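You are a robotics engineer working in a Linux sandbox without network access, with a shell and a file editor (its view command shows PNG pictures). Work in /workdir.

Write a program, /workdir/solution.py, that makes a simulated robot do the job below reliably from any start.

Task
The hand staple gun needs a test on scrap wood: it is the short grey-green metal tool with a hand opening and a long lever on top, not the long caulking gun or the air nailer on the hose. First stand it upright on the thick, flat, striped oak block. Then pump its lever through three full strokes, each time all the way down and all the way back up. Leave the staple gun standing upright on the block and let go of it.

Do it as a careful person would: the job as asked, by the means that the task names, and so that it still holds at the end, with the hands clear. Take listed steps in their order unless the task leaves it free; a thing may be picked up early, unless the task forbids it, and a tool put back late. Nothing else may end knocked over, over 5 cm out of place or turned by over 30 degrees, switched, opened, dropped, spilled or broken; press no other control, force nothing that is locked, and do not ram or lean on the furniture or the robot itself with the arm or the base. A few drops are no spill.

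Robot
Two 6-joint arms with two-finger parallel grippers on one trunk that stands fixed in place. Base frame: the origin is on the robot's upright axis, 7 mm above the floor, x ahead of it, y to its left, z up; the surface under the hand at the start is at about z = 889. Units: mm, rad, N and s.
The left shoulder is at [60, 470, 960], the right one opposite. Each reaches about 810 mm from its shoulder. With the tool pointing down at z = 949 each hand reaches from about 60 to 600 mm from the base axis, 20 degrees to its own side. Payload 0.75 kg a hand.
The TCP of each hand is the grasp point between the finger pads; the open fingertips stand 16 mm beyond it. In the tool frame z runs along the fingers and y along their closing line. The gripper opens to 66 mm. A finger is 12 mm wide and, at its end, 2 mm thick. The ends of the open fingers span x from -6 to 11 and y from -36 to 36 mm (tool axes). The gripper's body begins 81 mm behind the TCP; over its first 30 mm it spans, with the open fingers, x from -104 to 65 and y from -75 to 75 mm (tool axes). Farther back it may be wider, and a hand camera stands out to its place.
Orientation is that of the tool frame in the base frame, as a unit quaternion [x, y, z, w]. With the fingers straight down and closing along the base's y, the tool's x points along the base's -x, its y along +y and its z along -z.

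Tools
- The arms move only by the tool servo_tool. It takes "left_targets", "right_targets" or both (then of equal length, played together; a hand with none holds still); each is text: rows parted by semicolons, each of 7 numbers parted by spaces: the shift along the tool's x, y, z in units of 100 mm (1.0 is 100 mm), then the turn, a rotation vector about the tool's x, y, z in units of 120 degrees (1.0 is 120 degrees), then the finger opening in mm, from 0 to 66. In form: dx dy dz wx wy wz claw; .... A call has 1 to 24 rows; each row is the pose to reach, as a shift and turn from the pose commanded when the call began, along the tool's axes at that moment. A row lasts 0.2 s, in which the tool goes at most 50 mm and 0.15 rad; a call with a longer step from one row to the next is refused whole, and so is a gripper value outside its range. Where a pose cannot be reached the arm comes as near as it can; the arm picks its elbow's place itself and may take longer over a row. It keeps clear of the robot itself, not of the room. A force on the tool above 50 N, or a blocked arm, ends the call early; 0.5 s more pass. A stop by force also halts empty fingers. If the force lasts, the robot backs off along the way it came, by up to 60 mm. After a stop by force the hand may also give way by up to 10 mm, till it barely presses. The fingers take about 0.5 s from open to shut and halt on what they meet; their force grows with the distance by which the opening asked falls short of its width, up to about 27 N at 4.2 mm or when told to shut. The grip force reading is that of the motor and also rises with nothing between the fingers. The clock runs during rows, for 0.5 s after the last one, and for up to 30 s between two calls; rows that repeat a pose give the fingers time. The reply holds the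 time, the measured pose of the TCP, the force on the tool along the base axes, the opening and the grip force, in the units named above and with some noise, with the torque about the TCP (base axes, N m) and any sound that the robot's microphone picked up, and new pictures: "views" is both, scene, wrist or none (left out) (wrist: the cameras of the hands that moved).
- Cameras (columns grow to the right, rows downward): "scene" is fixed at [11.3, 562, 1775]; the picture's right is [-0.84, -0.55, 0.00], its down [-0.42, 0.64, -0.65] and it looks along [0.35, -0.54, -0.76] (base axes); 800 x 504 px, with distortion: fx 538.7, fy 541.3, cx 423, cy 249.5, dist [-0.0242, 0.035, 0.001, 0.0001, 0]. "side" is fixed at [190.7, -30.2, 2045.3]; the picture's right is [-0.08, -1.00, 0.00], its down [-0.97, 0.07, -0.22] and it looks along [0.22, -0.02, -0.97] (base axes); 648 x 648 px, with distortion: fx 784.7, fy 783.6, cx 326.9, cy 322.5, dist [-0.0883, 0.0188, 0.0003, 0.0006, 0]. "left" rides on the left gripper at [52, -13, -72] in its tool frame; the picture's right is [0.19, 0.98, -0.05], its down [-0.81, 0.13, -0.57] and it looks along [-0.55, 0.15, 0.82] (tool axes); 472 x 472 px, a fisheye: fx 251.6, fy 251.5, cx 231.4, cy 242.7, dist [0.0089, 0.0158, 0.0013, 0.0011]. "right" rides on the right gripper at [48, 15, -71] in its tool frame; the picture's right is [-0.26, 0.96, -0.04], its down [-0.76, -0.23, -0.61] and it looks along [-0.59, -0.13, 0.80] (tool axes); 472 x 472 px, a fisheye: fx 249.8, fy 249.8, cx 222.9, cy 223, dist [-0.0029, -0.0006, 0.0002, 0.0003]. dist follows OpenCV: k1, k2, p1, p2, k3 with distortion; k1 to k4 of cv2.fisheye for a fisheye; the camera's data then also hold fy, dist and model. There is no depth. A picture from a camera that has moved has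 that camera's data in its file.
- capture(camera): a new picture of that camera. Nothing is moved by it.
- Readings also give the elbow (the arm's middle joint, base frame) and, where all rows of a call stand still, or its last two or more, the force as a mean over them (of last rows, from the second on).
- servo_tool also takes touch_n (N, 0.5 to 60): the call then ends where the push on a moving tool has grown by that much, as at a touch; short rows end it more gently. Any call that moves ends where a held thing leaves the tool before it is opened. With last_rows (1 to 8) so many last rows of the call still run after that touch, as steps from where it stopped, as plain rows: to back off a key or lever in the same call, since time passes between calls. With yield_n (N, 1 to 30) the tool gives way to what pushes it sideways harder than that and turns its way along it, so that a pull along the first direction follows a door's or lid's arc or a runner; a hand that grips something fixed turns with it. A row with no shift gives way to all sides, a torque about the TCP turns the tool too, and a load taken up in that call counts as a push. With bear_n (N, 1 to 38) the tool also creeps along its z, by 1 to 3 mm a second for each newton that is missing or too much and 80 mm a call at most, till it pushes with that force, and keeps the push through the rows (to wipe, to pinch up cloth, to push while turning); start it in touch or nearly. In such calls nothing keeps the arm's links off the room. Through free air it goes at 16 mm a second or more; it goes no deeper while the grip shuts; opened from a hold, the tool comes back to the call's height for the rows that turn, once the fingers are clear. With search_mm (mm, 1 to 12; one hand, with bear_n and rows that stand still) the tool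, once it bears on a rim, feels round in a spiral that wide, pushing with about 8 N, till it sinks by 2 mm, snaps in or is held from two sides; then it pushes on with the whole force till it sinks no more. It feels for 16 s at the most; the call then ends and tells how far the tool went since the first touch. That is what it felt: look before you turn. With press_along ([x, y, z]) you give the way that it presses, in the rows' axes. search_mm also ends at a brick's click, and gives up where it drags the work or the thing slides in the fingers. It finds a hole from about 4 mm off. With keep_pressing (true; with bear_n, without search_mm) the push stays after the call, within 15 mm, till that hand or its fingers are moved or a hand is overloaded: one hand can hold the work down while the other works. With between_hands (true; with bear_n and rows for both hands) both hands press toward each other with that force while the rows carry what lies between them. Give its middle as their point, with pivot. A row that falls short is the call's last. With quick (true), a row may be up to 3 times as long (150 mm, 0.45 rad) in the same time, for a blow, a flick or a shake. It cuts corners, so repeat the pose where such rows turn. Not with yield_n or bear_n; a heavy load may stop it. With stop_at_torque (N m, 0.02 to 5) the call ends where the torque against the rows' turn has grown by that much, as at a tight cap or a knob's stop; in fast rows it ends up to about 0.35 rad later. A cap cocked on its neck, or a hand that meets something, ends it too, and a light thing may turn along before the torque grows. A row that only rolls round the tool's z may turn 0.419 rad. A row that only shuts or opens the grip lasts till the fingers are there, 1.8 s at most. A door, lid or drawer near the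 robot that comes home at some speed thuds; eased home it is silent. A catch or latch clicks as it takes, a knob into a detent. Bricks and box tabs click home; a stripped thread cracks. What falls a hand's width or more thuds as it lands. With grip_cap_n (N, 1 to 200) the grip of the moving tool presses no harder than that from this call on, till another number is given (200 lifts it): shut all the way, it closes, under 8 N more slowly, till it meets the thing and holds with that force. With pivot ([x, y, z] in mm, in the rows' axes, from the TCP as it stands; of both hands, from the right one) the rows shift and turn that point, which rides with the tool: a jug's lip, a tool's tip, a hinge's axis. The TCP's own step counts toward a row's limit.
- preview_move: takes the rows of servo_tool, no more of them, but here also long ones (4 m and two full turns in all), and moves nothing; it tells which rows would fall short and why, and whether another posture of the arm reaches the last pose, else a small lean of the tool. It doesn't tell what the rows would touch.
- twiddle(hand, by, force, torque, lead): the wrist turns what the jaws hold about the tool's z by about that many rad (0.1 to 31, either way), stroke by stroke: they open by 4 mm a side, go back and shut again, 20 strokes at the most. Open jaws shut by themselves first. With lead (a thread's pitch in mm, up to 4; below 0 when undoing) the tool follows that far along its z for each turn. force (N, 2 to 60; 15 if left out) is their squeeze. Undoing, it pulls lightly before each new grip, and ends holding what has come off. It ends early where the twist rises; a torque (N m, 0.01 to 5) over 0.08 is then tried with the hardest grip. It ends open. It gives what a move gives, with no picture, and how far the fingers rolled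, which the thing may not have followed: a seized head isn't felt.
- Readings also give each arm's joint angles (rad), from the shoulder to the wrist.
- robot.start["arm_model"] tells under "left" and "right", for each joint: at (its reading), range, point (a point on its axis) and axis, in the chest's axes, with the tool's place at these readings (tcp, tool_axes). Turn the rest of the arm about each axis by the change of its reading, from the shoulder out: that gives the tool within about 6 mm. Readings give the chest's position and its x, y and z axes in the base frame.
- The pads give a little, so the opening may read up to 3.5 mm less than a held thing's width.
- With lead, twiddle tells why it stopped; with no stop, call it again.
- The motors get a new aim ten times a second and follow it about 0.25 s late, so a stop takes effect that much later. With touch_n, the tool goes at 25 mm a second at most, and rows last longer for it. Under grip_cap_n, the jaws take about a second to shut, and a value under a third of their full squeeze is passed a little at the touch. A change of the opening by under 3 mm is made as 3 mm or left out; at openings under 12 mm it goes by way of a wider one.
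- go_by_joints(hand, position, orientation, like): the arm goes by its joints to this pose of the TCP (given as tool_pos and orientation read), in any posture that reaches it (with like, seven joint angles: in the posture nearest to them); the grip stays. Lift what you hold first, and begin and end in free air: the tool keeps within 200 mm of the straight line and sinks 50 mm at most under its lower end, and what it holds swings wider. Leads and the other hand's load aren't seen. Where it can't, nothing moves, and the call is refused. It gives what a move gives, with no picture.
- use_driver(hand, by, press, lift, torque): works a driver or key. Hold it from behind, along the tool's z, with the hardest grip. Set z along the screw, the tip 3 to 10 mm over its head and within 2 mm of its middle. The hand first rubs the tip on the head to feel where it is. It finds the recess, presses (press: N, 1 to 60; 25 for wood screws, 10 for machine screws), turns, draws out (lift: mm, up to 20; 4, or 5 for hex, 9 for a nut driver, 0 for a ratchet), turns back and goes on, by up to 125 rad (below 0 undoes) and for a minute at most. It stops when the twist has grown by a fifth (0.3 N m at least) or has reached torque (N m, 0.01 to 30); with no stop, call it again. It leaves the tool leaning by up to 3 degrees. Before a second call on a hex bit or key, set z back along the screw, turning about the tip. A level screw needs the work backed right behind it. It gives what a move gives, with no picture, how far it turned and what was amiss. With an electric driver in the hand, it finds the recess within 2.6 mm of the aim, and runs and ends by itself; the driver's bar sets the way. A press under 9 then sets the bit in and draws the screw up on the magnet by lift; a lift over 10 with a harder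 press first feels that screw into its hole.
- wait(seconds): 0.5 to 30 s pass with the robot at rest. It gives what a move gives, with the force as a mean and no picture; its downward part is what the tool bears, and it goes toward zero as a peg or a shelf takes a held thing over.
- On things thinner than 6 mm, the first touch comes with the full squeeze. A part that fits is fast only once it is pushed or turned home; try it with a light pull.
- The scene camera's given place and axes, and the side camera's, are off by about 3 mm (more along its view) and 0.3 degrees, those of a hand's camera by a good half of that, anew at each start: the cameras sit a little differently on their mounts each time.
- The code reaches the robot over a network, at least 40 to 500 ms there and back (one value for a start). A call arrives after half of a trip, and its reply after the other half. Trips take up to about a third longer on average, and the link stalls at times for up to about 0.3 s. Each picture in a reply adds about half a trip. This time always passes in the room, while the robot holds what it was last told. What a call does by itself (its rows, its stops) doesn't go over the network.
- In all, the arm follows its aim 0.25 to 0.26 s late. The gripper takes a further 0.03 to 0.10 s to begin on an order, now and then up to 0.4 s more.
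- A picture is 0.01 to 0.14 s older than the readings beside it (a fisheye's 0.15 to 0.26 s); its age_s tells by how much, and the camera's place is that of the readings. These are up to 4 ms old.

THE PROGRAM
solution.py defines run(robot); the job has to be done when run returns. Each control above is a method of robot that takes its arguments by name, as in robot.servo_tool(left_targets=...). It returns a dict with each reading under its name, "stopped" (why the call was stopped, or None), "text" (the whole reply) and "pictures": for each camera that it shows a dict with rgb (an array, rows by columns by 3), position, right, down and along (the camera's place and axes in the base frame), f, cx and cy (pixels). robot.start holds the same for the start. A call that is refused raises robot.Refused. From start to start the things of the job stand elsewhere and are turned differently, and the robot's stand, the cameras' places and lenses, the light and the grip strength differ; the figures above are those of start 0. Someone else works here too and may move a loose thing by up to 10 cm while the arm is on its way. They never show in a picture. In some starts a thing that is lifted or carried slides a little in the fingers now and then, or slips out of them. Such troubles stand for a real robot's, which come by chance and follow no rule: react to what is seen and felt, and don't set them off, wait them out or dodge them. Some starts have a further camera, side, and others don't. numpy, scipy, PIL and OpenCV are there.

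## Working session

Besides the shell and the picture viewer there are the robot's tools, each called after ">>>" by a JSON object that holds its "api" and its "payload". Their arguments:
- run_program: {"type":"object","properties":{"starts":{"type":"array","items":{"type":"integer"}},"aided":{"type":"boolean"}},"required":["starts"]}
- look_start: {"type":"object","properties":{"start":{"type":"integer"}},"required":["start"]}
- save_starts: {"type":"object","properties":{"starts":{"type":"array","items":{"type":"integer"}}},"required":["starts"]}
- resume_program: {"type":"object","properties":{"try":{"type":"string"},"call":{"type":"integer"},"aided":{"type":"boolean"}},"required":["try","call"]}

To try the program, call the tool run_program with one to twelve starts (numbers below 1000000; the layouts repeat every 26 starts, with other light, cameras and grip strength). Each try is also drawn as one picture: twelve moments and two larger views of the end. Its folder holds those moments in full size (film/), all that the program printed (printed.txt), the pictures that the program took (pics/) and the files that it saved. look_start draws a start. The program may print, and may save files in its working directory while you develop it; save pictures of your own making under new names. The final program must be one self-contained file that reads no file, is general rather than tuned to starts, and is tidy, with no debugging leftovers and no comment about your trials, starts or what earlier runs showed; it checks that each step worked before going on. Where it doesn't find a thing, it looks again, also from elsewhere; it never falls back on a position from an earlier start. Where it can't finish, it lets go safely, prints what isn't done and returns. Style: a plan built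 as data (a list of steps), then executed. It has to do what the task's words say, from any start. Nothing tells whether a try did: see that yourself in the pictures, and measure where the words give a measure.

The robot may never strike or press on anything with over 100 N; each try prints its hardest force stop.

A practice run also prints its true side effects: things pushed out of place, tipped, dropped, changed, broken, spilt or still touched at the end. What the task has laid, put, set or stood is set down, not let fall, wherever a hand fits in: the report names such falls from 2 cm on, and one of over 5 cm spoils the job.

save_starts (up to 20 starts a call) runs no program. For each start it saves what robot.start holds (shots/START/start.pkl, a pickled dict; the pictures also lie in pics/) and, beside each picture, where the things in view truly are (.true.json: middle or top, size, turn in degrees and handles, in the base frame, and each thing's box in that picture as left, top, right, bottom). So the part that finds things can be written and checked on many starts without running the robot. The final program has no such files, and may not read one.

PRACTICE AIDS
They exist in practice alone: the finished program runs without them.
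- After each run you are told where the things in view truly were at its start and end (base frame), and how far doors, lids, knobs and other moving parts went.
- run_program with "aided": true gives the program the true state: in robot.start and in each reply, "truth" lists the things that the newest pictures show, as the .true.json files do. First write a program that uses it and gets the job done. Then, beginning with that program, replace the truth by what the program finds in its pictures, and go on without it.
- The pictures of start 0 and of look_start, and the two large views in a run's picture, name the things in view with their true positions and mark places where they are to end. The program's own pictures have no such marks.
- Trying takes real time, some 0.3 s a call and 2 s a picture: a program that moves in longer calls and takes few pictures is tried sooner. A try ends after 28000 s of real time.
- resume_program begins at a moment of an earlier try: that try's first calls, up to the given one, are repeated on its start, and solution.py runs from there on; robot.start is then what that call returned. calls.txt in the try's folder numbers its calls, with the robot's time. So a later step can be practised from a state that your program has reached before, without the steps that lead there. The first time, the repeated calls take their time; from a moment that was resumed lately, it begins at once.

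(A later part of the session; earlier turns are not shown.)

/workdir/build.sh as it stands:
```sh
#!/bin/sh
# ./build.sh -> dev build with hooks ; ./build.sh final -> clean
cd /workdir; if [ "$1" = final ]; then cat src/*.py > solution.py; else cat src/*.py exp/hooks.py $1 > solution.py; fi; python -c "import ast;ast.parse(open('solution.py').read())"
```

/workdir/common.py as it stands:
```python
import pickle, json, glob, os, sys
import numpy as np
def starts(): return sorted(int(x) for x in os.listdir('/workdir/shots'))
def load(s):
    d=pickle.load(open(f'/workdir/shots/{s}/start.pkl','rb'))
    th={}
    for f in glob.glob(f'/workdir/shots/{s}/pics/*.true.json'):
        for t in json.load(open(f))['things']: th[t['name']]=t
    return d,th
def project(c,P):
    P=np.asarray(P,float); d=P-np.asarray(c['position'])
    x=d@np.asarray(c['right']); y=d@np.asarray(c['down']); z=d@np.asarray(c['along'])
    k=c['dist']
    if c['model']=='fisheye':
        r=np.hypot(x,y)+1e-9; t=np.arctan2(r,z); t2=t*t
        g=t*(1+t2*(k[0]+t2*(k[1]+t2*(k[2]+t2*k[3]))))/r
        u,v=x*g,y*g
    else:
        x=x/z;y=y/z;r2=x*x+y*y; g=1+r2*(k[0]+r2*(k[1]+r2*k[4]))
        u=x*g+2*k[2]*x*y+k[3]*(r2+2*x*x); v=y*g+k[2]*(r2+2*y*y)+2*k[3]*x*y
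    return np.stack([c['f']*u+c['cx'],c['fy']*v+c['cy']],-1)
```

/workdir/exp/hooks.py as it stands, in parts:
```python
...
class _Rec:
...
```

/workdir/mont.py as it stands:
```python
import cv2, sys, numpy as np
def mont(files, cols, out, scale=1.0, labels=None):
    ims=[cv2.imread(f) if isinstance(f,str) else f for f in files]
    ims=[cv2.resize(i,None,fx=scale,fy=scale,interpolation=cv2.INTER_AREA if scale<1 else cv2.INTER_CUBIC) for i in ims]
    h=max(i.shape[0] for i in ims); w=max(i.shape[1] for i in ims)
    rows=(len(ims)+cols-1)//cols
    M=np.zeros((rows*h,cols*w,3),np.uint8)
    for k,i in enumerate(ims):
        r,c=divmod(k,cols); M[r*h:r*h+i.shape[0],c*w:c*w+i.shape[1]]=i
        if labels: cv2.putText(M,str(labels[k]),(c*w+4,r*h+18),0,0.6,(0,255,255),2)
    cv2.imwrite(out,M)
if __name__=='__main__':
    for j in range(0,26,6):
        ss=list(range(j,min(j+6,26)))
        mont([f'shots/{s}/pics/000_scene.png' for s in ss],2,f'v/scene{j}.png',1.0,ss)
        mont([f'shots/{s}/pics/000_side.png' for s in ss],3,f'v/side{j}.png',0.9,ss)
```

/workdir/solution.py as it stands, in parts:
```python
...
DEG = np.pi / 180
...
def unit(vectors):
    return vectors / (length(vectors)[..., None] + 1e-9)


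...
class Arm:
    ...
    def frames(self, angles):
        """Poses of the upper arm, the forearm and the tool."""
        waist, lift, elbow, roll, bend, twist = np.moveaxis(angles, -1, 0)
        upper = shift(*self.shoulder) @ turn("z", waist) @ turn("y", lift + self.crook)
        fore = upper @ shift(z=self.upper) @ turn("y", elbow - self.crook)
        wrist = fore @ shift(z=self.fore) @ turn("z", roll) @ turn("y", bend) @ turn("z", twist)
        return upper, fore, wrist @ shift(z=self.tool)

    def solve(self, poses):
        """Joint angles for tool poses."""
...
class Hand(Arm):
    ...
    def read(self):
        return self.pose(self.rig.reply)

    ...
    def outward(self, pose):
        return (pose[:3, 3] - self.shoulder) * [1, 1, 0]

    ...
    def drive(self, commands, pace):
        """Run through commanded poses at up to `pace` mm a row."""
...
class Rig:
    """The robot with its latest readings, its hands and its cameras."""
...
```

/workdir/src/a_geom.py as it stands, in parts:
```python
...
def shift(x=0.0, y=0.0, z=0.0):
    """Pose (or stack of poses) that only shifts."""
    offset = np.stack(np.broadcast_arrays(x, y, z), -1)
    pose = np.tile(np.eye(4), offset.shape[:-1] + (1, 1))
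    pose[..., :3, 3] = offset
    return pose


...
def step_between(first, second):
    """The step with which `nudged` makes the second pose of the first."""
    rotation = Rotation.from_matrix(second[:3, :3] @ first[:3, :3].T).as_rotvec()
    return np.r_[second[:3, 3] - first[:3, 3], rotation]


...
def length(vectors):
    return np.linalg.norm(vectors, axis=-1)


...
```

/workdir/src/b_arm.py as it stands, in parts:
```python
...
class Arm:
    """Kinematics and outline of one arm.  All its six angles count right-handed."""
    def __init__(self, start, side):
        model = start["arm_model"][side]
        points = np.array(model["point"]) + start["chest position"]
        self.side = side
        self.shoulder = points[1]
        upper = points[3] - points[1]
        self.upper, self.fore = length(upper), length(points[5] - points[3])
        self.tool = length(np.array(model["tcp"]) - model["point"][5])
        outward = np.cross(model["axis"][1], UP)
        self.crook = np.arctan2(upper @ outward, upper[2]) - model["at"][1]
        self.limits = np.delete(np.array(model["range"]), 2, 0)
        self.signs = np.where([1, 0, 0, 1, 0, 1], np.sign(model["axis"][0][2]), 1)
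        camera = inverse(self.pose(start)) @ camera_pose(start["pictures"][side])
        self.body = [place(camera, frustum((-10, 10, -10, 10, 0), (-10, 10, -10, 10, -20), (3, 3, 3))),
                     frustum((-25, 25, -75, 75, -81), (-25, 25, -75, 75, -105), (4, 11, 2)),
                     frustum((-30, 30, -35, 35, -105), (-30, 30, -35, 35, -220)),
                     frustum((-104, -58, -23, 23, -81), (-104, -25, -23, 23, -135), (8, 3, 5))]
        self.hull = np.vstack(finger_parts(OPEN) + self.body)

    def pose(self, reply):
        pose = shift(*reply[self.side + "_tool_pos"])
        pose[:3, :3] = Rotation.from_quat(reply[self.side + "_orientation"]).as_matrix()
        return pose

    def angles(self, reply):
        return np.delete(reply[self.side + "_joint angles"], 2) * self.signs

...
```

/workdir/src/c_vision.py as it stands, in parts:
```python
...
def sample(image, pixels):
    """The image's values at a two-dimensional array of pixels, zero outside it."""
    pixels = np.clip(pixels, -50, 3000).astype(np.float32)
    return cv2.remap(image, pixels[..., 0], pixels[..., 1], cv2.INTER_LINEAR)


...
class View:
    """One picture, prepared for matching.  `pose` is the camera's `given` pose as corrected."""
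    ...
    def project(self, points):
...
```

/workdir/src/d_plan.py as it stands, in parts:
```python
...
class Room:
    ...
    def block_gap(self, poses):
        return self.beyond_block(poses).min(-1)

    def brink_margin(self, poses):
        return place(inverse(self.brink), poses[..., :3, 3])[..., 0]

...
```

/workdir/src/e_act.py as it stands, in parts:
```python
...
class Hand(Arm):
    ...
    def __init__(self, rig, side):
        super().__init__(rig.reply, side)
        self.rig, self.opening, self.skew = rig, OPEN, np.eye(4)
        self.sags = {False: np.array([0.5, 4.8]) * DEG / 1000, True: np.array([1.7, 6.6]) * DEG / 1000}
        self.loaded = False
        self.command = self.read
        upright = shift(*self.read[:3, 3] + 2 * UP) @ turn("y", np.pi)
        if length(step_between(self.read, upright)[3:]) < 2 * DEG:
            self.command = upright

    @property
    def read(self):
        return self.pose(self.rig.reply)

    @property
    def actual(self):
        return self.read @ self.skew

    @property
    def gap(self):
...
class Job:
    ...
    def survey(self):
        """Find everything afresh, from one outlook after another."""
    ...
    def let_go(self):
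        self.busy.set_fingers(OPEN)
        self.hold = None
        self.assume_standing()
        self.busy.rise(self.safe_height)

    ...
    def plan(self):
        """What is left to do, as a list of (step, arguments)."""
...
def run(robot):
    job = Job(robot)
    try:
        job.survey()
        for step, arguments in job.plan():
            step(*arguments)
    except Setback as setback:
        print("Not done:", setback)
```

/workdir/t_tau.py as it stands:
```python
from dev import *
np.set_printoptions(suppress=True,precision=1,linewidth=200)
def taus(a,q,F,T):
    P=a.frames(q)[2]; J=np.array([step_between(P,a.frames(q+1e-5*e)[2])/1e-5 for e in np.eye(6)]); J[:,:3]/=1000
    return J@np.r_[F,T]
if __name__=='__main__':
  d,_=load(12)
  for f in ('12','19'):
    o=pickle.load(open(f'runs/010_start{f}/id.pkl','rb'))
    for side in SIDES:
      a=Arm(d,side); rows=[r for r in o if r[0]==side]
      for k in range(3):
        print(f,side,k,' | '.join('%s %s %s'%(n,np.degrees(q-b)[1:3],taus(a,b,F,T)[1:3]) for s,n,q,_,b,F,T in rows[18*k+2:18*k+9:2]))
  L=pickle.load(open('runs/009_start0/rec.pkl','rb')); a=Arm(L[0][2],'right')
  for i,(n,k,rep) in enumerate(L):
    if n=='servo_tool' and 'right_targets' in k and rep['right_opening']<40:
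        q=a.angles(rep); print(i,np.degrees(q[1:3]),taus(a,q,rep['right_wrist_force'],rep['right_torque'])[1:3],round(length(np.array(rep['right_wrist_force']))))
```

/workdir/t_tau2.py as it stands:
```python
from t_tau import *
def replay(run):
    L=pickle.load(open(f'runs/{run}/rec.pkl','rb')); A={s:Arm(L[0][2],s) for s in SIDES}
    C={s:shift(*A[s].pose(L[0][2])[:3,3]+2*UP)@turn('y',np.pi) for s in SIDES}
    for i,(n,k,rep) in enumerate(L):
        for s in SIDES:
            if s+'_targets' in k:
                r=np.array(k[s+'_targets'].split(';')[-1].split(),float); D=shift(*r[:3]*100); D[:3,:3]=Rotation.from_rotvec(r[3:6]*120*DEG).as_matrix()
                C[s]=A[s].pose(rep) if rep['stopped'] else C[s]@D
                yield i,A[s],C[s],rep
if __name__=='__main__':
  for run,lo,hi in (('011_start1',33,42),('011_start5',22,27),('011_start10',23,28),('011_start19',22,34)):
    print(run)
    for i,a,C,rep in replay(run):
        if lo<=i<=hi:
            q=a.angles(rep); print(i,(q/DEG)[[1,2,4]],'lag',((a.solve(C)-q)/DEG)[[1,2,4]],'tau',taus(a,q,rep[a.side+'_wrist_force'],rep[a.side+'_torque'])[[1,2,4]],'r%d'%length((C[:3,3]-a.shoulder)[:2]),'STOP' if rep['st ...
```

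View /workdir/runs/011_start5/film.png

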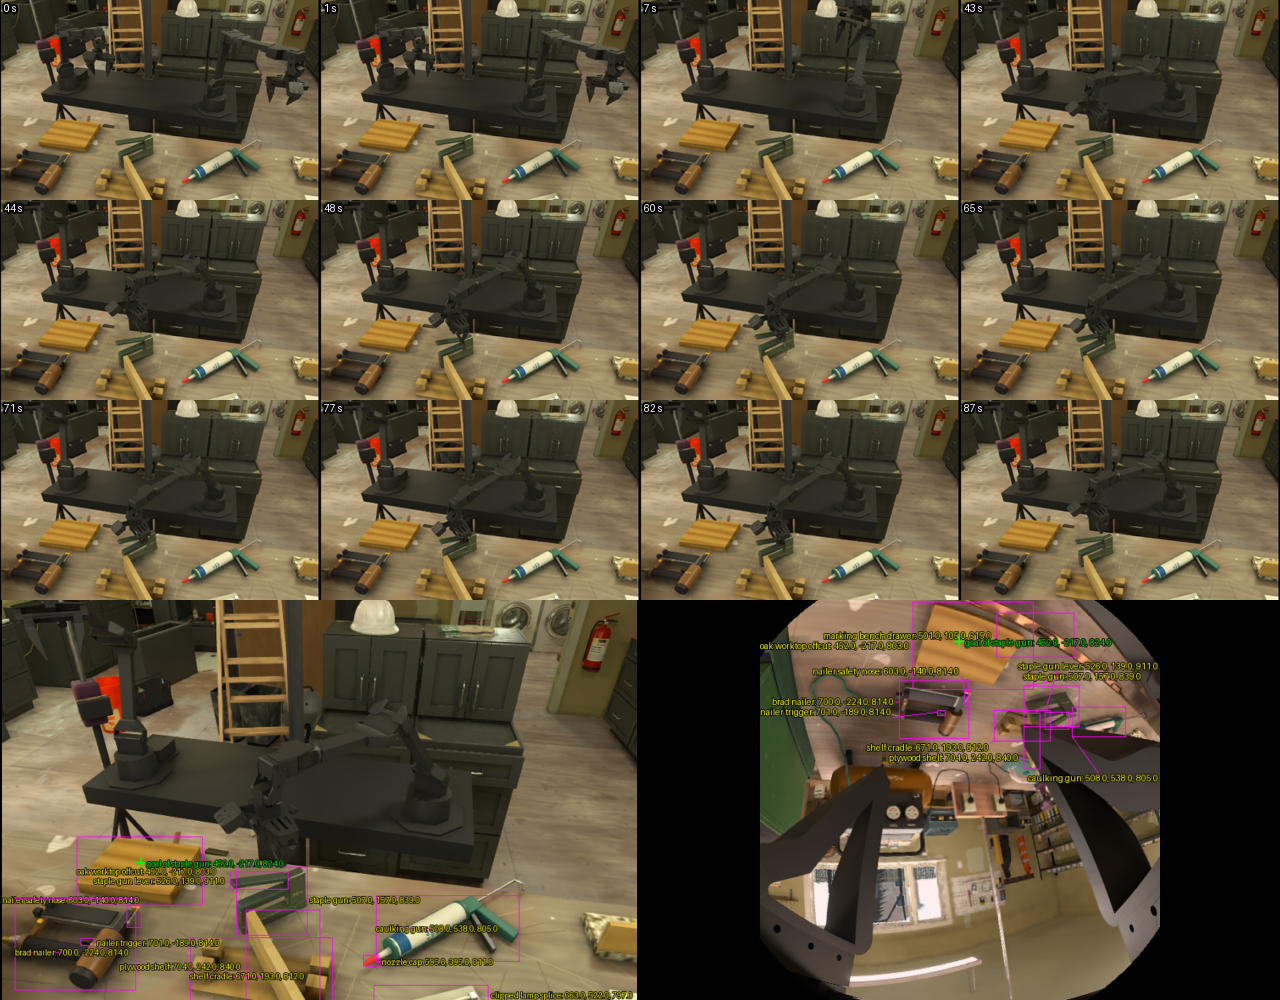

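```bash
cd /workdir && cat > mkres.py <<'E'
# python mkres.py RUN CALL exp/file.py -> solution.py with COMMAND dict for resume
from t_tau2 import *
run_,call,f=sys.argv[1],int(sys.argv[2]),sys.argv[3]; CC={}
for i,a,C,rep in replay(run_):
    if i<=call: CC[a.side]=C.tolist()
open('exp/_r.py','w').write('\nCOMMAND=%r\n'%CC+open(f).read()); os.system('./build.sh exp/_r.py')
E
cat > exp/e8.py <<'E'
def _run(robot):
    rig=Rig(robot); h=rig.hands['left']; h.command=np.array(COMMAND['left']); h.opening=0
    q0=h.solve(h.read)
    for d1,d2 in [(-2.5,-1),(-3,-1.3),(-3.5,-1.6),(-4,-1.9),(-4.5,-2.2),(-5,-2.5),(-6,-2.8),(-7,-3.1),(-8,-3.4),(-10,-3.7)]:
        q=q0+np.array([0,d1,d2,0,0,0])*DEG
        try: h.drive([h.frames(q)[2]]*5,10)
        except Setback: print('stop'); break
        a=h.solve(h.read); rig.call('wait',seconds=2); o=unit(h.outward(h.read)); F=np.array(rig.reply['left_wrist_force'])
        print(d1,d2,((a-q0)/DEG)[[1,2,4]].round(2).tolist(),((h.solve(h.read)-q0)/DEG)[[1,2,4]].round(2).tolist(),round(F@o),F[2])
E
python mkres.py 011_start5 25 exp/e8.py
```

```text
(no output)
```

>>> {"api": "resume_program", "payload": {"try": "011_start5", "call": 25}}

```text
start 5: the program crashed; ended at 55 s after 0 calls; force stops 0; side effects: stapler is still touched; picture: runs/012_start5/film.png
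truly, at the start (base frame, mm): staple gun middle [512.0, 160.0, 839.0], turned 138.0 degrees; oak worktop offcut middle [452.0, -217.0, 803.0], turned 95.0 degrees; staple gun lever middle [531.0, 142.0, 911.0], turned to -0.0 degrees (shut 0.0, open 24.0); caulking gun rod middle [320.0, 656.0, 810.0], slid to 0.0 (shut 0.0, open 127.0); caulking gun trigger middle [451.0, 620.0, 802.0], turned to -0.0 degrees (shut 0.0, open 24.0); caulking gun middle [508.0, 538.0, 805.0], turned 47.0 degrees; backsplash mock-up middle [381.0, 963.0, 834.0], turned -86.0 degrees; nailer safety nose middle [603.0, -140.0, 814.0], slid to -0.0 (shut 0.0, open 8.0)
truly, at the end (base frame, mm): staple gun middle [513.0, 158.0, 855.0], turned 138.0 degrees; oak worktop offcut middle [452.0, -217.0, 803.0], turned 95.0 degrees; staple gun lever middle [533.0, 141.0, 927.0], turned to -0.0 degrees (shut 0.0, open 24.0); shelf cradle middle [671.0, 193.0, 812.0], turned -86.0 degrees; plywood shelf middle [704.0, 242.0, 840.0], turned -138.0 degrees; nozzle cap middle [595.0, 395.0, 811.0], turned 47.0 degrees; marking bench drawer middle [501.0, 105.0, 615.0], slid to 0.0 (shut 0.0, open 301.0); nailer safety nose middle [603.0, -140.0, 814.0], slid to -0.0 (shut 0.0, open 8.0); caulking gun middle [508.0, 538.0, 805.0], turned 47.0 degrees; clipped lamp splice middle [663.0, 522.0, 797.0], turned -61.0 degrees; nailer trigger middle [701.0, -189.0, 814.0], slid to -0.0 (shut 0.0, open 7.0); brad nailer middle [700.0, -224.0, 814.0], turned -175.0 degrees
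truly, parts that move: staple gun lever turns from 0 (shut) to 24 (open) degrees: -0 at the start, -0 to -0 on the way, -0 at the end; caulking gun rod slides from 0 (shut) to 127 (open) mm: 0 at the start, 0 to 0 on the way, 0 at the end; caulking gun trigger turns from 0 (shut) to 24 (open) degrees: -0 at the start, -0 to -0 on the way, -0 at the end; nailer safety nose slides from 0 (shut) to 8 (open) mm: -0 at the start, -0 to -0 on the way, -0 at the end; marking bench drawer slides from 0 (shut) to 301 (open) mm: 0 at the start, 0 to 0 on the way, 0 at the end; nailer trigger slides from 0 (shut) to 7 (open) mm: -0 at the start, -0 to -0 on the way, -0 at the end
Traceback (most recent call last):
  File "solution.py", line 1410, in run
    try: _run(_Rec(robot))
         ~~~~^^^^^^^^^^^^^
  File "solution.py", line 1417, in _run
    rig=Rig(robot); h=rig.hands['left']; h.command=np.array(COMMAND['left']); h.opening=0
  File "solution.py", line 1072, in __init__
    self.hands = {side: Hand(self, side) for side in SIDES}
                        ~~~~^^^^^^^^^^^^
  File "solution.py", line 953, in __init__
    super().__init__(rig.reply, side)
    ~~~~~~~~~~~~~~~~^^^^^^^^^^^^^^^^^
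  File "solution.py", line 224, in __init__
    camera = inverse(self.pose(start)) @ camera_pose(start["pictures"][side])
                                                     ~~~~~~~~~~~~~~~~~^^^^^^
KeyError: 'left'
```

```bash
cd /workdir && python - <<'E'
h=open('exp/hooks.py').read()
h=h.replace("""    try: _run(_Rec(robot))""","""    if 'left' not in robot.start['pictures']:
        for c in ('scene','side','left','right'):
            try: robot.start['pictures'].update(robot.capture(camera=c)['pictures'])
            except robot.Refused: pass
    try: _run(_Rec(robot))""")
open('exp/hooks.py','w').write(h)
E
python mkres.py 011_start5 25 exp/e8.py
```

```text
(no output)
```

>>> {"api": "resume_program", "payload": {"try": "011_start5", "call": 25}}

```text
start 5: the program ran to its end; ended at 87 s after 19 calls; force stops 1, the hardest at 50 N; side effects: stapler is still touched; picture: runs/013_start5/film.png
truly, at the start (base frame, mm): staple gun middle [512.0, 160.0, 839.0], turned 138.0 degrees; oak worktop offcut middle [452.0, -217.0, 803.0], turned 95.0 degrees; staple gun lever middle [531.0, 142.0, 911.0], turned to -0.0 degrees (shut 0.0, open 24.0); caulking gun rod middle [320.0, 656.0, 810.0], slid to 0.0 (shut 0.0, open 127.0); caulking gun trigger middle [451.0, 620.0, 802.0], turned to -0.0 degrees (shut 0.0, open 24.0); caulking gun middle [508.0, 538.0, 805.0], turned 47.0 degrees; backsplash mock-up middle [381.0, 963.0, 834.0], turned -86.0 degrees; nailer safety nose middle [603.0, -140.0, 814.0], slid to -0.0 (shut 0.0, open 8.0)
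truly, at the end (base frame, mm): staple gun middle [523.0, 151.0, 878.0], turned 138.0 degrees; oak worktop offcut middle [452.0, -217.0, 803.0], turned 95.0 degrees; staple gun lever middle [541.0, 135.0, 951.0], turned to -0.0 degrees (shut 0.0, open 24.0); shelf cradle middle [671.0, 193.0, 812.0], turned -86.0 degrees; plywood shelf middle [704.0, 242.0, 840.0], turned -138.0 degrees; nozzle cap middle [595.0, 395.0, 811.0], turned 47.0 degrees; marking bench drawer middle [501.0, 105.0, 615.0], slid to 0.0 (shut 0.0, open 301.0); nailer safety nose middle [603.0, -140.0, 814.0], slid to -0.0 (shut 0.0, open 8.0); caulking gun middle [508.0, 538.0, 805.0], turned 47.0 degrees; nailer trigger middle [701.0, -189.0, 814.0], slid to -0.0 (shut 0.0, open 7.0); clipped lamp splice middle [663.0, 522.0, 797.0], turned -61.0 degrees; brad nailer middle [700.0, -224.0, 814.0], turned -175.0 degrees
truly, parts that move: staple gun lever turns from 0 (shut) to 24 (open) degrees: -0 at the start, -0 to -0 on the way, -0 at the end; caulking gun rod slides from 0 (shut) to 127 (open) mm: 0 at the start, 0 to 0 on the way, 0 at the end; caulking gun trigger turns from 0 (shut) to 24 (open) degrees: -0 at the start, -0 to -0 on the way, -0 at the end; nailer safety nose slides from 0 (shut) to 8 (open) mm: -0 at the start, -0 to -0 on the way, -0 at the end; marking bench drawer slides from 0 (shut) to 301 (open) mm: 0 at the start, 0 to 0 on the way, 0 at the end; nailer trigger slides from 0 (shut) to 7 (open) mm: -0 at the start, -0 to -0 on the way, -0 at the end
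-2.5 -1 [0.04, -2.04, 2.2] [0.04, -2.04, 2.2] -21 -13.5
-3 -1.3 [0.03, -2.26, 2.27] [0.03, -2.26, 2.27] -9 -13.4
-3.5 -1.6 [-0.02, -3.02, 2.48] [-0.02, -3.02, 2.48] -1 -12.6
-4 -1.9 [-0.08, -3.44, 2.28] [-0.08, -3.44, 2.28] 14 -10.7
-4.5 -2.2 [-0.02, -3.57, 2.47] [-0.12, -3.39, 2.27] 1 -15.5
-5 -2.5 [-0.16, -4.29, 2.4] [-0.16, -4.29, 2.4] 4 -16.2
-6 -2.8 [-0.14, -4.37, 2.35] [-0.14, -4.37, 2.35] 39 -11.9
stop
```

```bash
cd /workdir
python - <<'E' | sed -E 's/ +/ /g; s/\[ /[/g'
from t_tau2 import *
for run in ('011_start5','011_start10','011_start19','011_start1'):
    print(run)
    R=list(replay(run))
    for i,a,C,rep in R:
        if (i<=23 or i>=R[-1][0]-2) and a.side=='left':
            q=a.angles(rep); print(i,(q/DEG)[[1,2,4]].round(),'lag',((a.solve(C)-q)/DEG),rep['left_opening'],'fk',step_between(a.frames(q)[2],a.pose(rep))[:3], rep['text'].split('time_s')[0][:80])
E
```

```text
011_start5
4 [-20. 67. 105.] lag [-2. -2.9 2.6 1.4 -2.5 0. ] 65.9 fk [0.4 -0.2 -0.2] 
9 [40. 44. 94.] lag [-0.3 -1.2 2.8 1.3 -3. -0.1] 65.9 fk [0.1 0.3 -0.2] 
15 [37. 60. 79.] lag [0.1 -2.9 1.9 0.5 -2.2 0.5] 65.9 fk [-0.1 -0.2 0.1] 
21 [39. 65. 72.] lag [0.1 0. 1.1 1.1 -1.6 0.2] 65.9 fk [0.5 0.2 0.1] 
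22 [39. 65. 72.] lag [0.1 -0.2 1.1 1.2 -1.7 0.1] 27.9 fk [0.1 0.5 -0.3] 
23 [39. 64. 75.] lag [-0.1 -4.2 0.7 0.9 -2.1 0. ] 27.9 fk [0. -0. -0.4] 
43 [39. 65. 71.] lag [-0.1 0.8 0.4 -0.1 -0.3 0.2] 65.9 fk [-0.2 0.1 -0.6] 
44 [37. 63. 75.] lag [-0. -2. 0. 0. -0.2 -0.2] 65.9 fk [-0.2 0.6 -0.1] 
45 [36. 53. 87.] lag [0.1 -1.4 -0.3 -0.1 0.1 -0.2] 65.9 fk [-0.1 -0. -0.3] 
011_start10
4 [-19. 66. 107.] lag [-0.3 -0.8 -0.2 -0.3 -0.9 0.2] 65.9 fk [0.3 -0.3 0.4] 
9 [33. 28. 98.] lag [-0.1 0.9 -2.5 0.1 0.6 -0.1] 65.9 fk [-0.2 -0.6 -0.3] 
15 [38. 28. 100.] lag [0. 0.5 -1.6 -0. 0.8 -0. ] 65.9 fk [0.1 -0. 0.7] 
21 [43. 26. 104.] lag [0.1 0.1 -0.3 0.1 0.2 -0.1] 65.9 fk [0.2 -0. -0.3] 
22 [43. 27. 103.] lag [0.1 -0. -1.3 -0.3 0.5 -0.1] 24.4 fk [0.3 -0.4 0.3] 
23 [43. 26. 103.] lag [0. -3.7 -0.3 -0.1 -0.5 -0. ] 24.4 fk [-0.1 -0.2 -0.4] 
49 [43. 29. 103.] lag [-0.1 -0.1 1.5 -0.2 -0.6 -0.3] 65.5 fk [0.2 0.1 -0. ] 
50 [42. 25. 105.] lag [-0.2 -1.8 1. -0. -0.5 0. ] 65.5 fk [-0.3 -0.6 -0.3] 
51 [32. 28. 98.] lag [0. -1.1 -0.6 -0.2 0.3 -0.1] 65.5 fk [-0.1 -0.1 0.5] 
011_start19
4 [-19. 64. 107.] lag [-1.4 -1.5 1.1 1.1 -1.2 -0.5] 66.0 fk [-0.2 -0.6 0.3] 
9 [45. 31. 85.] lag [-0.1 -0. 0.5 0.2 -1.3 -0. ] 66.0 fk [0.2 0.2 -0.8] 
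15 [51. 30. 84.] lag [-0.3 0.4 -0.5 0.3 -0.4 -0.3] 66.0 fk [0. 0.1 0.4] 
16 [51. 30. 84.] lag [-0.3 -0.5 0.1 0.1 -0.6 -0.3] 66.0 fk [-0.7 -1. 0.2] 
22 [51. 37. 78.] lag [-0.3 -0.8 -0.2 0.4 -0.5 -0.3] 66.0 fk [-0.1 -0. 0.7] 
23 [51. 37. 78.] lag [-0.2 -0.8 -0.2 0.1 -0.5 -0.2] 23.7 fk [0.2 0.3 0.3] 
52 [51. 39. 76.] lag [-0.1 0.5 -0.6 -0.2 0.5 0. ] 65.3 fk [0.1 -0.7 1.1] 
53 [51. 35. 81.] lag [0. -1.3 -1.1 -0.2 0.8 0.4] 65.3 fk [0.5 0.5 0.2] 
54 [45. 28. 86.] lag [0. -0.6 -1.7 -0.2 0.9 0.4] 65.3 fk [-0.2 -0. 0.1] 
011_start1
4 [-19. 65. 106.] lag [0.3 -1. -0.1 -0.7 -0.8 0.7] 66.0 fk [0.4 0. -0. ] 
9 [32. 38. 95.] lag [-0. 0.1 -1.1 -0.1 -0.1 -0. ] 66.0 fk [0. 0.4 0.5] 
15 [38. 30. 103.] lag [0.1 -0. -0.9 -0.5 0.1 -0. ] 66.0 fk [0. -0. 0.4] 
21 [34. 46. 92.] lag [0.3 -2.8 0.2 -0.5 -0.4 0.4] 66.0 fk [0.3 -0. 0.3] 
22 [34. 46. 91.] lag [0.3 -2.5 -0.3 -0.1 -0. 0.1] 24.0 fk [0.5 0.2 -0.1] 
23 [34. 43. 94.] lag [0.3 -0.4 -1.9 -0.2 0.6 -0.1] 24.0 fk [0.2 0.3 -0.6] 
49 [33. 48. 90.] lag [-0. -0.3 -0.5 -0.4 0.1 0. ] 65.6 fk [0. -0.4 0.4] 
50 [34. 42. 95.] lag [0. 0.5 -2. -0.4 1. -0.4] 65.6 fk [0.2 0. 0.6] 
51 [34. 34. 99.] lag [0.2 -0.8 -1.6 -0.4 0.7 -0.3] 65.6 fk [0.2 -0.3 -0.3] 
```

```bash
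cd /workdir && python - <<'E' | sed -E 's/ +/ /g; s/\[ /[/g'
from t_tau2 import *
for run in ('011_start5','011_start10','011_start19','011_start1'):
    L=pickle.load(open(f'runs/{run}/rec.pkl','rb')); d=L[0][2]
    print(run,d['left_tool_pos'],d['left_orientation'],L[1][2]['left_tool_pos'],d['right_tool_pos'],d['right_orientation'],d['chest position'],d['chest axes'][0],Arm(d,'left').shoulder,Arm(d,'left').crook/DEG)
    for i,a,C,rep in list(replay(run))[:2]: print('  ',i,a.side,step_between(a.pose(rep),C)/[1,1,1,DEG,DEG,DEG],L[i][1][a.side+'_targets'].count(';'),rep['time_s'])
E
```

```text
011_start5 [317.1, 729.9, 1073.8] [-0.001, 1.0, -0.013, -0.013] [317.0, 729.9, 1073.8] [276.4, -88.9, 1083.5] [0.0, 1.0, -0.006, -0.004] [0.0, -0.2, 960.1] [1.0, -0.0001, 0.0] [60. 469.8 960.1] 11.226060602189706
 4 left [-9.7 -4. 2.1 0.3 -2.7 -0.5] 11 4.4
 5 right [-6.8 -0.2 -0.9 -0.3 -1.1 0.1] 11 7.3
011_start10 [300.1, 470.4, 1157.7] [0.001, 1.0, -0.001, -0.003] [300.1, 470.2, 1157.7] [300.3, -470.1, 1157.8] [-0.002, 1.0, -0.001, -0.003] [-0.0, 0.1, 960.0] [1.0, 0.0, 0.0] [60. 470.1 960. ] 11.21763109253762
 4 left [-3.4 -2.1 6.2 -0.3 -1.9 -0.4] 11 5.2
 5 right [-5. 1.5 9.2 0.4 -2. 0.3] 11 8.3
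011_start19 [282.0, 70.9, 1107.6] [0.0, 1.0, 0.005, -0.003] [281.9, 70.9, 1107.6] [306.7, -177.6, 1107.4] [0.0, 1.0, -0.005, -0.004] [0.0, 0.2, 959.9] [1.0, 0.0, 0.0] [60. 470.2 959.9] 11.22712006887628
 4 left [-5. -2.6 1.5 0.2 -1.2 -0.1] 12 5.1
 5 right [-5.5 0.6 5.7 -0. -1.6 0.3] 11 8.3
011_start1 [300.7, 469.5, 1192.6] [0.0, 1.0, 0.001, -0.004] [300.7, 469.6, 1192.6] [261.5, -127.2, 1195.2] [0.0, 1.0, -0.005, -0.003] [-0.1, -0.1, 959.9] [1.0, 0.0, 0.0] [59.9 469.9 959.9] 11.23207038654142
 4 left [-4.6 -0.9 7.2 -0.4 -2.1 -0.7] 11 5.1
 5 right [-4. 3.5 2. -0.1 -1.1 -0. ] 11 8.4
```

```bash
cd /workdir && python - <<'E'
s=open('src/e_act.py').read()
old=s[s.index("        upright = shift(*self.read"):s.index("    @property\n    def read")]
s=s.replace(old,'''
    def wake(self):
        """Rise a little by the joints, so that the commanded pose is known from here on."""
        self.command = shift(z=25) @ self.read
        self.rig.call("go_by_joints", hand=self.side, position=self.command[:3, 3].tolist(),
                      orientation=Rotation.from_matrix(self.command[:3, :3]).as_quat().tolist())

''')
s=s.replace("""        job.survey()
        for step""","""        for hand in job.hands:
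            hand.wake()
        job.survey()
        for step""")
open('src/e_act.py','w').write(s)
E
cat > exp/e9.py <<'E'


def _run(robot):
    job=Job(robot)
    for h in job.hands: h.wake()
    job.survey(); step,(g,)=job.plan()[0]; step(g); h=g.hand; room=job.room
    def tr(f,*a):
        try: f(*a)
        except Setback: print('stop',end=' ')
    def F():
        f=np.array(h.rig.reply[h.side+'_wrist_force']); return '(%d,%d)'%(f@o,f[2])
    P=h.read; o=unit(h.outward(P)); G=room.gun.pose
    for k in range(7):
        q0=h.solve(shift(*-o*25*k)@P); a0=h.solve(h.read); u,f,t=h.frames(a0)
        rr=[length(h.outward(x)) for x in (f,t@shift(z=-h.tool),t)]
        tr(h.drive,[h.frames(q0+np.array([0,-1.5,-3,0,3,0])*DEG)[2]]+[h.frames(q0+np.array([0,-5.5,-4,0,4,0])*DEG)[2]]*4,8)
        print('r%d,%d,%d'%tuple(rr),'dq%.1f'%((h.solve(h.read)-a0)[1]/DEG),'sag%.1f'%(h.sag/DEG),F(),end=' ')
        tr(h.drive,[h.frames(q0+np.array([0,-0.5,0,0,0,0])*DEG)[2]]*2,6)
        N=shift(*-o*25*(k+1))@G
        if room.brink_margin(N)<35 or room.block_gap(N)<10: break
        qs=h.solve(np.array([shift(*-o*25*(k+x))@P for x in (0,.5,1)]))-[0,4.8e-3*DEG*rr[2],0,0,0,0]
        tr(h.drive,h.frames(qs)[2],5)
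        print('slid %.0f'%((P[:3,3]-h.read[:3,3])@o),F(),'tilt',_T['staple gun'].get('tilt',0))
    job.let_go()
E
./build.sh exp/e9.py
```

```text
(no output)
```

>>> {"api": "run_program", "payload": {"starts": [5,10,0,8,21,19], "aided": true}}

```text
start 5: the program ran to its end; ended at 114 s after 48 calls; force stops 0; side effects: none; picture: runs/014_start5/film.png
truly, at the start (base frame, mm): staple gun middle [512.0, 160.0, 839.0], turned 138.0 degrees; oak worktop offcut middle [452.0, -217.0, 803.0], turned 95.0 degrees; staple gun lever middle [531.0, 142.0, 911.0], turned to -0.0 degrees (shut 0.0, open 24.0); caulking gun rod middle [320.0, 656.0, 810.0], slid to 0.0 (shut 0.0, open 127.0); caulking gun trigger middle [451.0, 620.0, 802.0], turned to -0.0 degrees (shut 0.0, open 24.0); caulking gun middle [508.0, 538.0, 805.0], turned 47.0 degrees; backsplash mock-up middle [381.0, 963.0, 834.0], turned -86.0 degrees; nailer safety nose middle [603.0, -140.0, 814.0], slid to -0.0 (shut 0.0, open 8.0)
truly, at the end (base frame, mm): staple gun middle [370.0, 258.0, 839.0], turned 136.0 degrees; oak worktop offcut middle [452.0, -217.0, 803.0], turned 95.0 degrees; staple gun lever middle [389.0, 240.0, 911.0], turned to -0.0 degrees (shut 0.0, open 24.0); nozzle cap middle [595.0, 395.0, 811.0], turned 47.0 degrees; caulking gun middle [508.0, 538.0, 805.0], turned 47.0 degrees; shelf cradle middle [671.0, 193.0, 812.0], turned -86.0 degrees; plywood shelf middle [704.0, 242.0, 840.0], turned -138.0 degrees; caulking gun trigger middle [451.0, 620.0, 802.0], turned to -0.0 degrees (shut 0.0, open 24.0); marking bench drawer middle [501.0, 105.0, 615.0], slid to 0.0 (shut 0.0, open 301.0); caulking gun rod middle [320.0, 656.0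, 810.0], slid to 0.0 (shut 0.0, open 127.0); clipped lamp splice middle [663.0, 522.0, 797.0], turned -61.0 degrees
truly, parts that move: staple gun lever turns from 0 (shut) to 24 (open) degrees: -0 at the start, -0 to -0 on the way, -0 at the end; caulking gun rod slides from 0 (shut) to 127 (open) mm: 0 at the start, 0 to 0 on the way, 0 at the end; caulking gun trigger turns from 0 (shut) to 24 (open) degrees: -0 at the start, -0 to -0 on the way, -0 at the end; nailer safety nose slides from 0 (shut) to 8 (open) mm: -0 at the start, -0 to -0 on the way, -0 at the end; marking bench drawer slides from 0 (shut) to 301 (open) mm: 0 at the start, 0 to 0 on the way, 0 at the end; nailer trigger slides from 0 (shut) to 7 (open) mm: -0 at the start, -0 to -0 on the way, -0 at the end
r234,525,538 dq0.4 sag6.5 (19,-20) slid 23 (26,-2) tilt 0
r217,502,515 dq-0.1 sag6.3 (15,-23) slid 49 (25,-3) tilt 0
r198,476,489 dq-1.8 sag4.6 (6,-17) slid 73 (23,-3) tilt 0
r180,452,465 dq-1.6 sag4.7 (1,-19) slid 98 (22,-2) tilt 0
r161,427,440 dq-1.8 sag4.4 (1,-19) slid 123 (21,-1) tilt 0
r142,402,415 dq-2.0 sag4.3 (1,-20) slid 149 (19,-2) tilt 0
r121,375,389 dq-2.0 sag4.1 (0,-20) slid 172 (20,0) tilt 0

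start 10: the program ran to its end; ended at 89 s after 38 calls; force stops 2, the hardest at 50 N; side effects: none; picture: runs/014_start10/film.png
truly, at the start (base frame, mm): staple gun middle [467.0, 116.0, 982.0], turned -32.0 degrees; oak worktop offcut middle [441.0, -256.0, 940.0], turned -111.0 degrees; staple gun lever middle [442.0, 132.0, 1064.0], turned to -0.0 degrees (shut 0.0, open 24.0); caulking gun middle [645.0, 588.0, 942.0], turned 18.0 degrees; nozzle cap middle [653.0, 396.0, 949.0], turned 18.0 degrees; nailer magazine middle [673.0, -353.0, 963.0], slid to 0.0 (shut 0.0, open 118.0)
truly, at the end (base frame, mm): staple gun middle [410.0, 162.0, 982.0], turned -31.0 degrees; oak worktop offcut middle [441.0, -256.0, 940.0], turned -111.0 degrees; staple gun lever middle [385.0, 178.0, 1064.0], turned to -0.0 degrees (shut 0.0, open 24.0); nozzle cap middle [653.0, 396.0, 949.0], turned 18.0 degrees; plywood shelf middle [800.0, 202.0, 983.0], turned -50.0 degrees; shelf cradle middle [800.0, 202.0, 951.0], turned -50.0 degrees
truly, parts that move: staple gun lever turns from 0 (shut) to 24 (open) degrees: -0 at the start, -0 to -0 on the way, -0 at the end; nailer magazine slides from 0 (shut) to 118 (open) mm: 0 at the start, 0 to 0 on the way, 0 at the end; nailer safety nose slides from 0 (shut) to 9 (open) mm: -0 at the start, -0 to -0 on the way, -0 at the end; marking bench drawer slides from 0 (shut) to 344 (open) mm: 0 at the start, 0 to 0 on the way, 0 at the end
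stop r245,528,552 dq0.5 sag-0.0 (3,0) slid 25 (36,4) tilt 0
stop r209,503,527 dq-0.0 sag-0.0 (4,0) slid 50 (31,1) tilt 0
r180,478,502 dq-3.1 sag3.1 (4,-16) slid 75 (28,0) tilt 0
r152,452,476 dq-3.0 sag3.0 (4,-17)

start 0: the program ran to its end; ended at 113 s after 47 calls; force stops 5, the hardest at 50 N; side effects: none; picture: runs/014_start0/film.png
truly, at the start (base frame, mm): staple gun middle [532.0, 109.0, 949.0], turned -119.0 degrees; oak worktop offcut middle [404.0, -225.0, 909.0], turned 81.0 degrees; staple gun lever middle [547.0, 134.0, 1030.0], turned to -0.0 degrees (shut 0.0, open 24.0); caulking gun rod middle [427.0, 613.0, 916.0], slid to 0.0 (shut 0.0, open 142.0); caulking gun middle [632.0, 473.0, 911.0], turned 45.0 degrees; caulking gun trigger middle [573.0, 567.0, 908.0], turned to -0.0 degrees (shut 0.0, open 24.0); nailer magazine middle [614.0, -429.0, 931.0], slid to 0.0 (shut 0.0, open 116.0); nailer magazine catch middle [649.0, -500.0, 931.0], slid to -0.0 (shut 0.0, open 3.0); nailer safety nose middle [593.0, -286.0, 920.0], slid to -0.0 (shut 0.0, open 8.0)
truly, at the end (base frame, mm): staple gun middle [449.0, 16.0, 949.0], turned -118.0 degrees; oak worktop offcut middle [404.0, -225.0, 909.0], turned 81.0 degrees; staple gun lever middle [463.0, 41.0, 1030.0], turned to -0.0 degrees (shut 0.0, open 24.0); plywood shelf middle [730.0, 68.0, 951.0], turned -96.0 degrees; shelf cradle middle [719.0, 89.0, 919.0], turned -138.0 degrees; nailer safety nose middle [593.0, -286.0, 920.0], slid to -0.0 (shut 0.0, open 8.0); marking bench drawer middle [526.0, 4.0, 693.0], slid to 0.0 (shut 0.0, open 337.0)
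truly, parts that move: staple gun lever turns from 0 (shut) to 24 (open) degrees: -0 at the start, -0 to -0 on the way, -0 at the end; caulking gun rod slides from 0 (shut) to 142 (open) mm: 0 at the start, 0 to 0 on the way, 0 at the end; caulking gun trigger turns from 0 (shut) to 24 (open) degrees: -0 at the start, -0 to -0 on the way, -0 at the end; nailer magazine slides from 0 (shut) to 116 (open) mm: 0 at the start, 0 to 0 on the way, 0 at the end; nailer magazine catch slides from 0 (shut) to 3 (open) mm: -0 at the start, -0 to -0 on the way, -0 at the end; nailer safety nose slides from 0 (shut) to 8 (open) mm: -0 at the start, -0 to -0 on the way, -0 at the end; nailer trigger slides from 0 (shut) to 7 (open) mm: -0 at the start, -0 to -0 on the way, -0 at the end; marking bench drawer slides from 0 (shut) to 337 (open) mm: 0 at the start, 0 to 0 on the way, 0 at the end
stop r265,564,730 dq0.0 sag-0.0 (3,-1) stop slid 3 (-36,-8) tilt 0
stop r262,562,727 dq-5.3 sag-0.0 (2,1) slid 50 (40,-5) tilt 0
r220,515,680 dq-0.1 sag6.1 (21,-21) stop slid 73 (38,-9) tilt 0
r200,491,657 dq-0.1 sag6.4 (27,-23) stop slid 100 (29,-9) tilt 0
r179,465,630 dq-0.1 sag6.2 (26,-23) slid 125 (26,-9) tilt 0
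r158,440,605 dq-0.1 sag6.2 (25,-23)

start 8: the program ran to its end; ended at 131 s after 48 calls; force stops 0; side effects: none; picture: runs/014_start8/film.png
truly, at the start (base frame, mm): staple gun middle [575.0, 177.0, 879.0], turned 133.0 degrees; oak worktop offcut middle [487.0, -166.0, 842.0], turned -115.0 degrees; staple gun lever middle [593.0, 158.0, 953.0], turned to -0.0 degrees (shut 0.0, open 24.0)
truly, at the end (base frame, mm): staple gun middle [440.0, 247.0, 879.0], turned 132.0 degrees; oak worktop offcut middle [487.0, -166.0, 842.0], turned -115.0 degrees; staple gun lever middle [458.0, 227.0, 953.0], turned to -0.0 degrees (shut 0.0, open 24.0); caulking gun middle [628.0, 491.0, 844.0], turned 48.0 degrees; nozzle cap middle [719.0, 345.0, 850.0], turned 48.0 degrees; plywood shelf middle [715.0, 110.0, 881.0], turned -137.0 degrees; caulking gun trigger middle [569.0, 574.0, 841.0], turned to -0.0 degrees (shut 0.0, open 24.0); caulking gun rod middle [434.0, 610.0, 849.0], slid to 0.0 (shut 0.0, open 130.0); shelf cradle middle [768.0, 124.0, 852.0], turned -91.0 degrees
truly, parts that move: staple gun lever turns from 0 (shut) to 24 (open) degrees: -0 at the start, -0 to -0 on the way, -0 at the end; marking bench drawer slides from 0 (shut) to 308 (open) mm: 0 at the start, 0 to 0 on the way, 0 at the end; caulking gun trigger turns from 0 (shut) to 24 (open) degrees: -0 at the start, -0 to -0 on the way, -0 at the end; nailer safety nose slides from 0 (shut) to 8 (open) mm: -0 at the start, -0 to -0 on the way, -0 at the end; caulking gun rod slides from 0 (shut) to 130 (open) mm: 0 at the start, 0 to 0 on the way, 0 at the end
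r176,405,574 dq-1.2 sag5.0 (3,-20) slid 24 (16,-8) tilt 0
r161,381,550 dq-1.2 sag4.9 (3,-19) slid 50 (17,-7) tilt 0
r145,355,525 dq-1.5 sag4.6 (3,-18) slid 75 (15,-8) tilt 0
r128,330,499 dq-1.6 sag4.4 (3,-18) slid 100 (14,-8) tilt 0
r112,307,475 dq-2.1 sag4.0 (1,-19) slid 125 (15,-8) tilt 0
r95,282,450 dq-2.2 sag3.8 (3,-18) slid 151 (13,-7) tilt 0
r77,257,423 dq-2.4 sag3.6 (2,-20)

start 21: the program ran to its end; ended at 86 s after 38 calls; force stops 0; side effects: none; picture: runs/014_start21/film.png
truly, at the start (base frame, mm): staple gun middle [493.0, 253.0, 933.0], turned 2.0 degrees; oak worktop offcut middle [539.0, -41.0, 897.0], turned 88.0 degrees; staple gun lever middle [467.0, 252.0, 1006.0], turned to -0.0 degrees (shut 0.0, open 24.0)
truly, at the end (base frame, mm): staple gun middle [425.0, 288.0, 933.0], turned 2.0 degrees; oak worktop offcut middle [539.0, -41.0, 897.0], turned 88.0 degrees; staple gun lever middle [399.0, 287.0, 1006.0], turned to -0.0 degrees (shut 0.0, open 24.0); nozzle cap middle [671.0, 455.0, 904.0], turned 46.0 degrees; caulking gun middle [586.0, 601.0, 899.0], turned 46.0 degrees; shelf cradle middle [763.0, 307.0, 909.0], turned -137.0 degrees; plywood shelf middle [788.0, 293.0, 939.0], turned -44.0 degrees; marking bench drawer middle [578.0, 171.0, 689.0], slid to 0.0 (shut 0.0, open 303.0); caulking gun trigger middle [531.0, 685.0, 896.0], turned to -0.0 degrees (shut 0.0, open 24.0)
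truly, parts that move: staple gun lever turns from 0 (shut) to 24 (open) degrees: -0 at the start, -0 to -0 on the way, -0 at the end; marking bench drawer slides from 0 (shut) to 303 (open) mm: 0 at the start, 0 to 0 on the way, 0 at the end; nailer safety nose slides from 0 (shut) to 8 (open) mm: -0 at the start, -0 to -0 on the way, -0 at the end; caulking gun trigger turns from 0 (shut) to 24 (open) degrees: -0 at the start, -0 to -0 on the way, -0 at the end; caulking gun rod slides from 0 (shut) to 128 (open) mm: 0 at the start, 0 to 0 on the way, 0 at the end
r184,483,490 dq-1.5 sag4.5 (2,-17) slid 24 (22,4) tilt 0
r161,458,466 dq-1.9 sag4.3 (5,-16) slid 50 (21,2) tilt 0
r138,434,441 dq-2.1 sag4.1 (4,-16) slid 75 (19,2) tilt 0
r114,409,415 dq-2.3 sag3.8 (5,-14)

start 19: the program ran to its end; ended at 123 s after 47 calls; force stops 0; side effects: none; picture: runs/014_start19/film.png
truly, at the start (base frame, mm): staple gun middle [538.0, 74.0, 862.0], turned -11.0 degrees; oak worktop offcut middle [448.0, -239.0, 825.0], turned -105.0 degrees; staple gun lever middle [513.0, 79.0, 935.0], turned to -0.0 degrees (shut 0.0, open 24.0); nailer safety nose middle [601.0, -210.0, 836.0], slid to -0.0 (shut 0.0, open 8.0); nailer magazine middle [620.0, -340.0, 845.0], slid to 0.0 (shut 0.0, open 105.0)
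truly, at the end (base frame, mm): staple gun middle [423.0, 171.0, 862.0], turned -10.0 degrees; oak worktop offcut middle [448.0, -239.0, 825.0], turned -105.0 degrees; staple gun lever middle [397.0, 176.0, 935.0], turned to -0.0 degrees (shut 0.0, open 24.0); nozzle cap middle [584.0, 337.0, 833.0], turned -8.0 degrees; plywood shelf middle [729.0, 109.0, 864.0], turned -96.0 degrees; shelf cradle middle [729.0, 109.0, 835.0], turned -96.0 degrees; marking bench drawer middle [544.0, 52.0, 630.0], slid to 0.0 (shut 0.0, open 304.0); caulking gun middle [652.0, 493.0, 827.0], turned -8.0 degrees
truly, parts that move: staple gun lever turns from 0 (shut) to 24 (open) degrees: -0 at the start, -0 to -0 on the way, -0 at the end; nailer safety nose slides from 0 (shut) to 8 (open) mm: -0 at the start, -0 to -0 on the way, -0 at the end; nailer magazine slides from 0 (shut) to 105 (open) mm: 0 at the start, 0 to 0 on the way, 0 at the end; marking bench drawer slides from 0 (shut) to 304 (open) mm: 0 at the start, 0 to 0 on the way, 0 at the end; nailer trigger slides from 0 (shut) to 7 (open) mm: -0 at the start, -0 to -0 on the way, -0 at the end
r269,569,618 dq-0.0 sag5.9 (9,-16) slid 25 (31,0) tilt 0
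r246,544,593 dq-0.0 sag5.8 (10,-17) slid 50 (27,0) tilt 0
r224,520,568 dq-0.1 sag6.2 (22,-15) slid 75 (24,0) tilt 0
r204,496,543 dq-0.2 sag6.3 (15,-21) slid 100 (22,-2) tilt 0
r183,470,518 dq-1.2 sag4.8 (3,-18) slid 125 (21,-1) tilt 0
r163,446,493 dq-1.6 sag4.6 (3,-18) slid 150 (20,0) tilt 0
r142,420,468 dq-1.8 sag4.2 (14,-11)
```

```bash
cd /workdir
python - <<'E'
from dev import *
ims=[]
for s in range(26):
    d,th=load(s); w=pickle.load(open(f'v/w{s}.pkl','rb')); n='side' if 'side' in d['pictures'] else 'scene'
    v=View(n,d['pictures'][n],[]); c=(w['gun'][:3,3]+w['block'][:3,3])/2
    g=np.stack(np.broadcast_arrays(c[0]+np.arange(170,-200,-1.6)[:,None],c[1]+np.arange(300,-300,-1.6),c[2]),-1)
    im=sample(d['pictures'][n]['rgb'],v.project(g))[...,::-1]; ims.append((255*(im/255.)**.8).astype('uint8'))
mont(ims,5,'v/a.png',1,list(range(26)))
E
```

```text
(no output)
```

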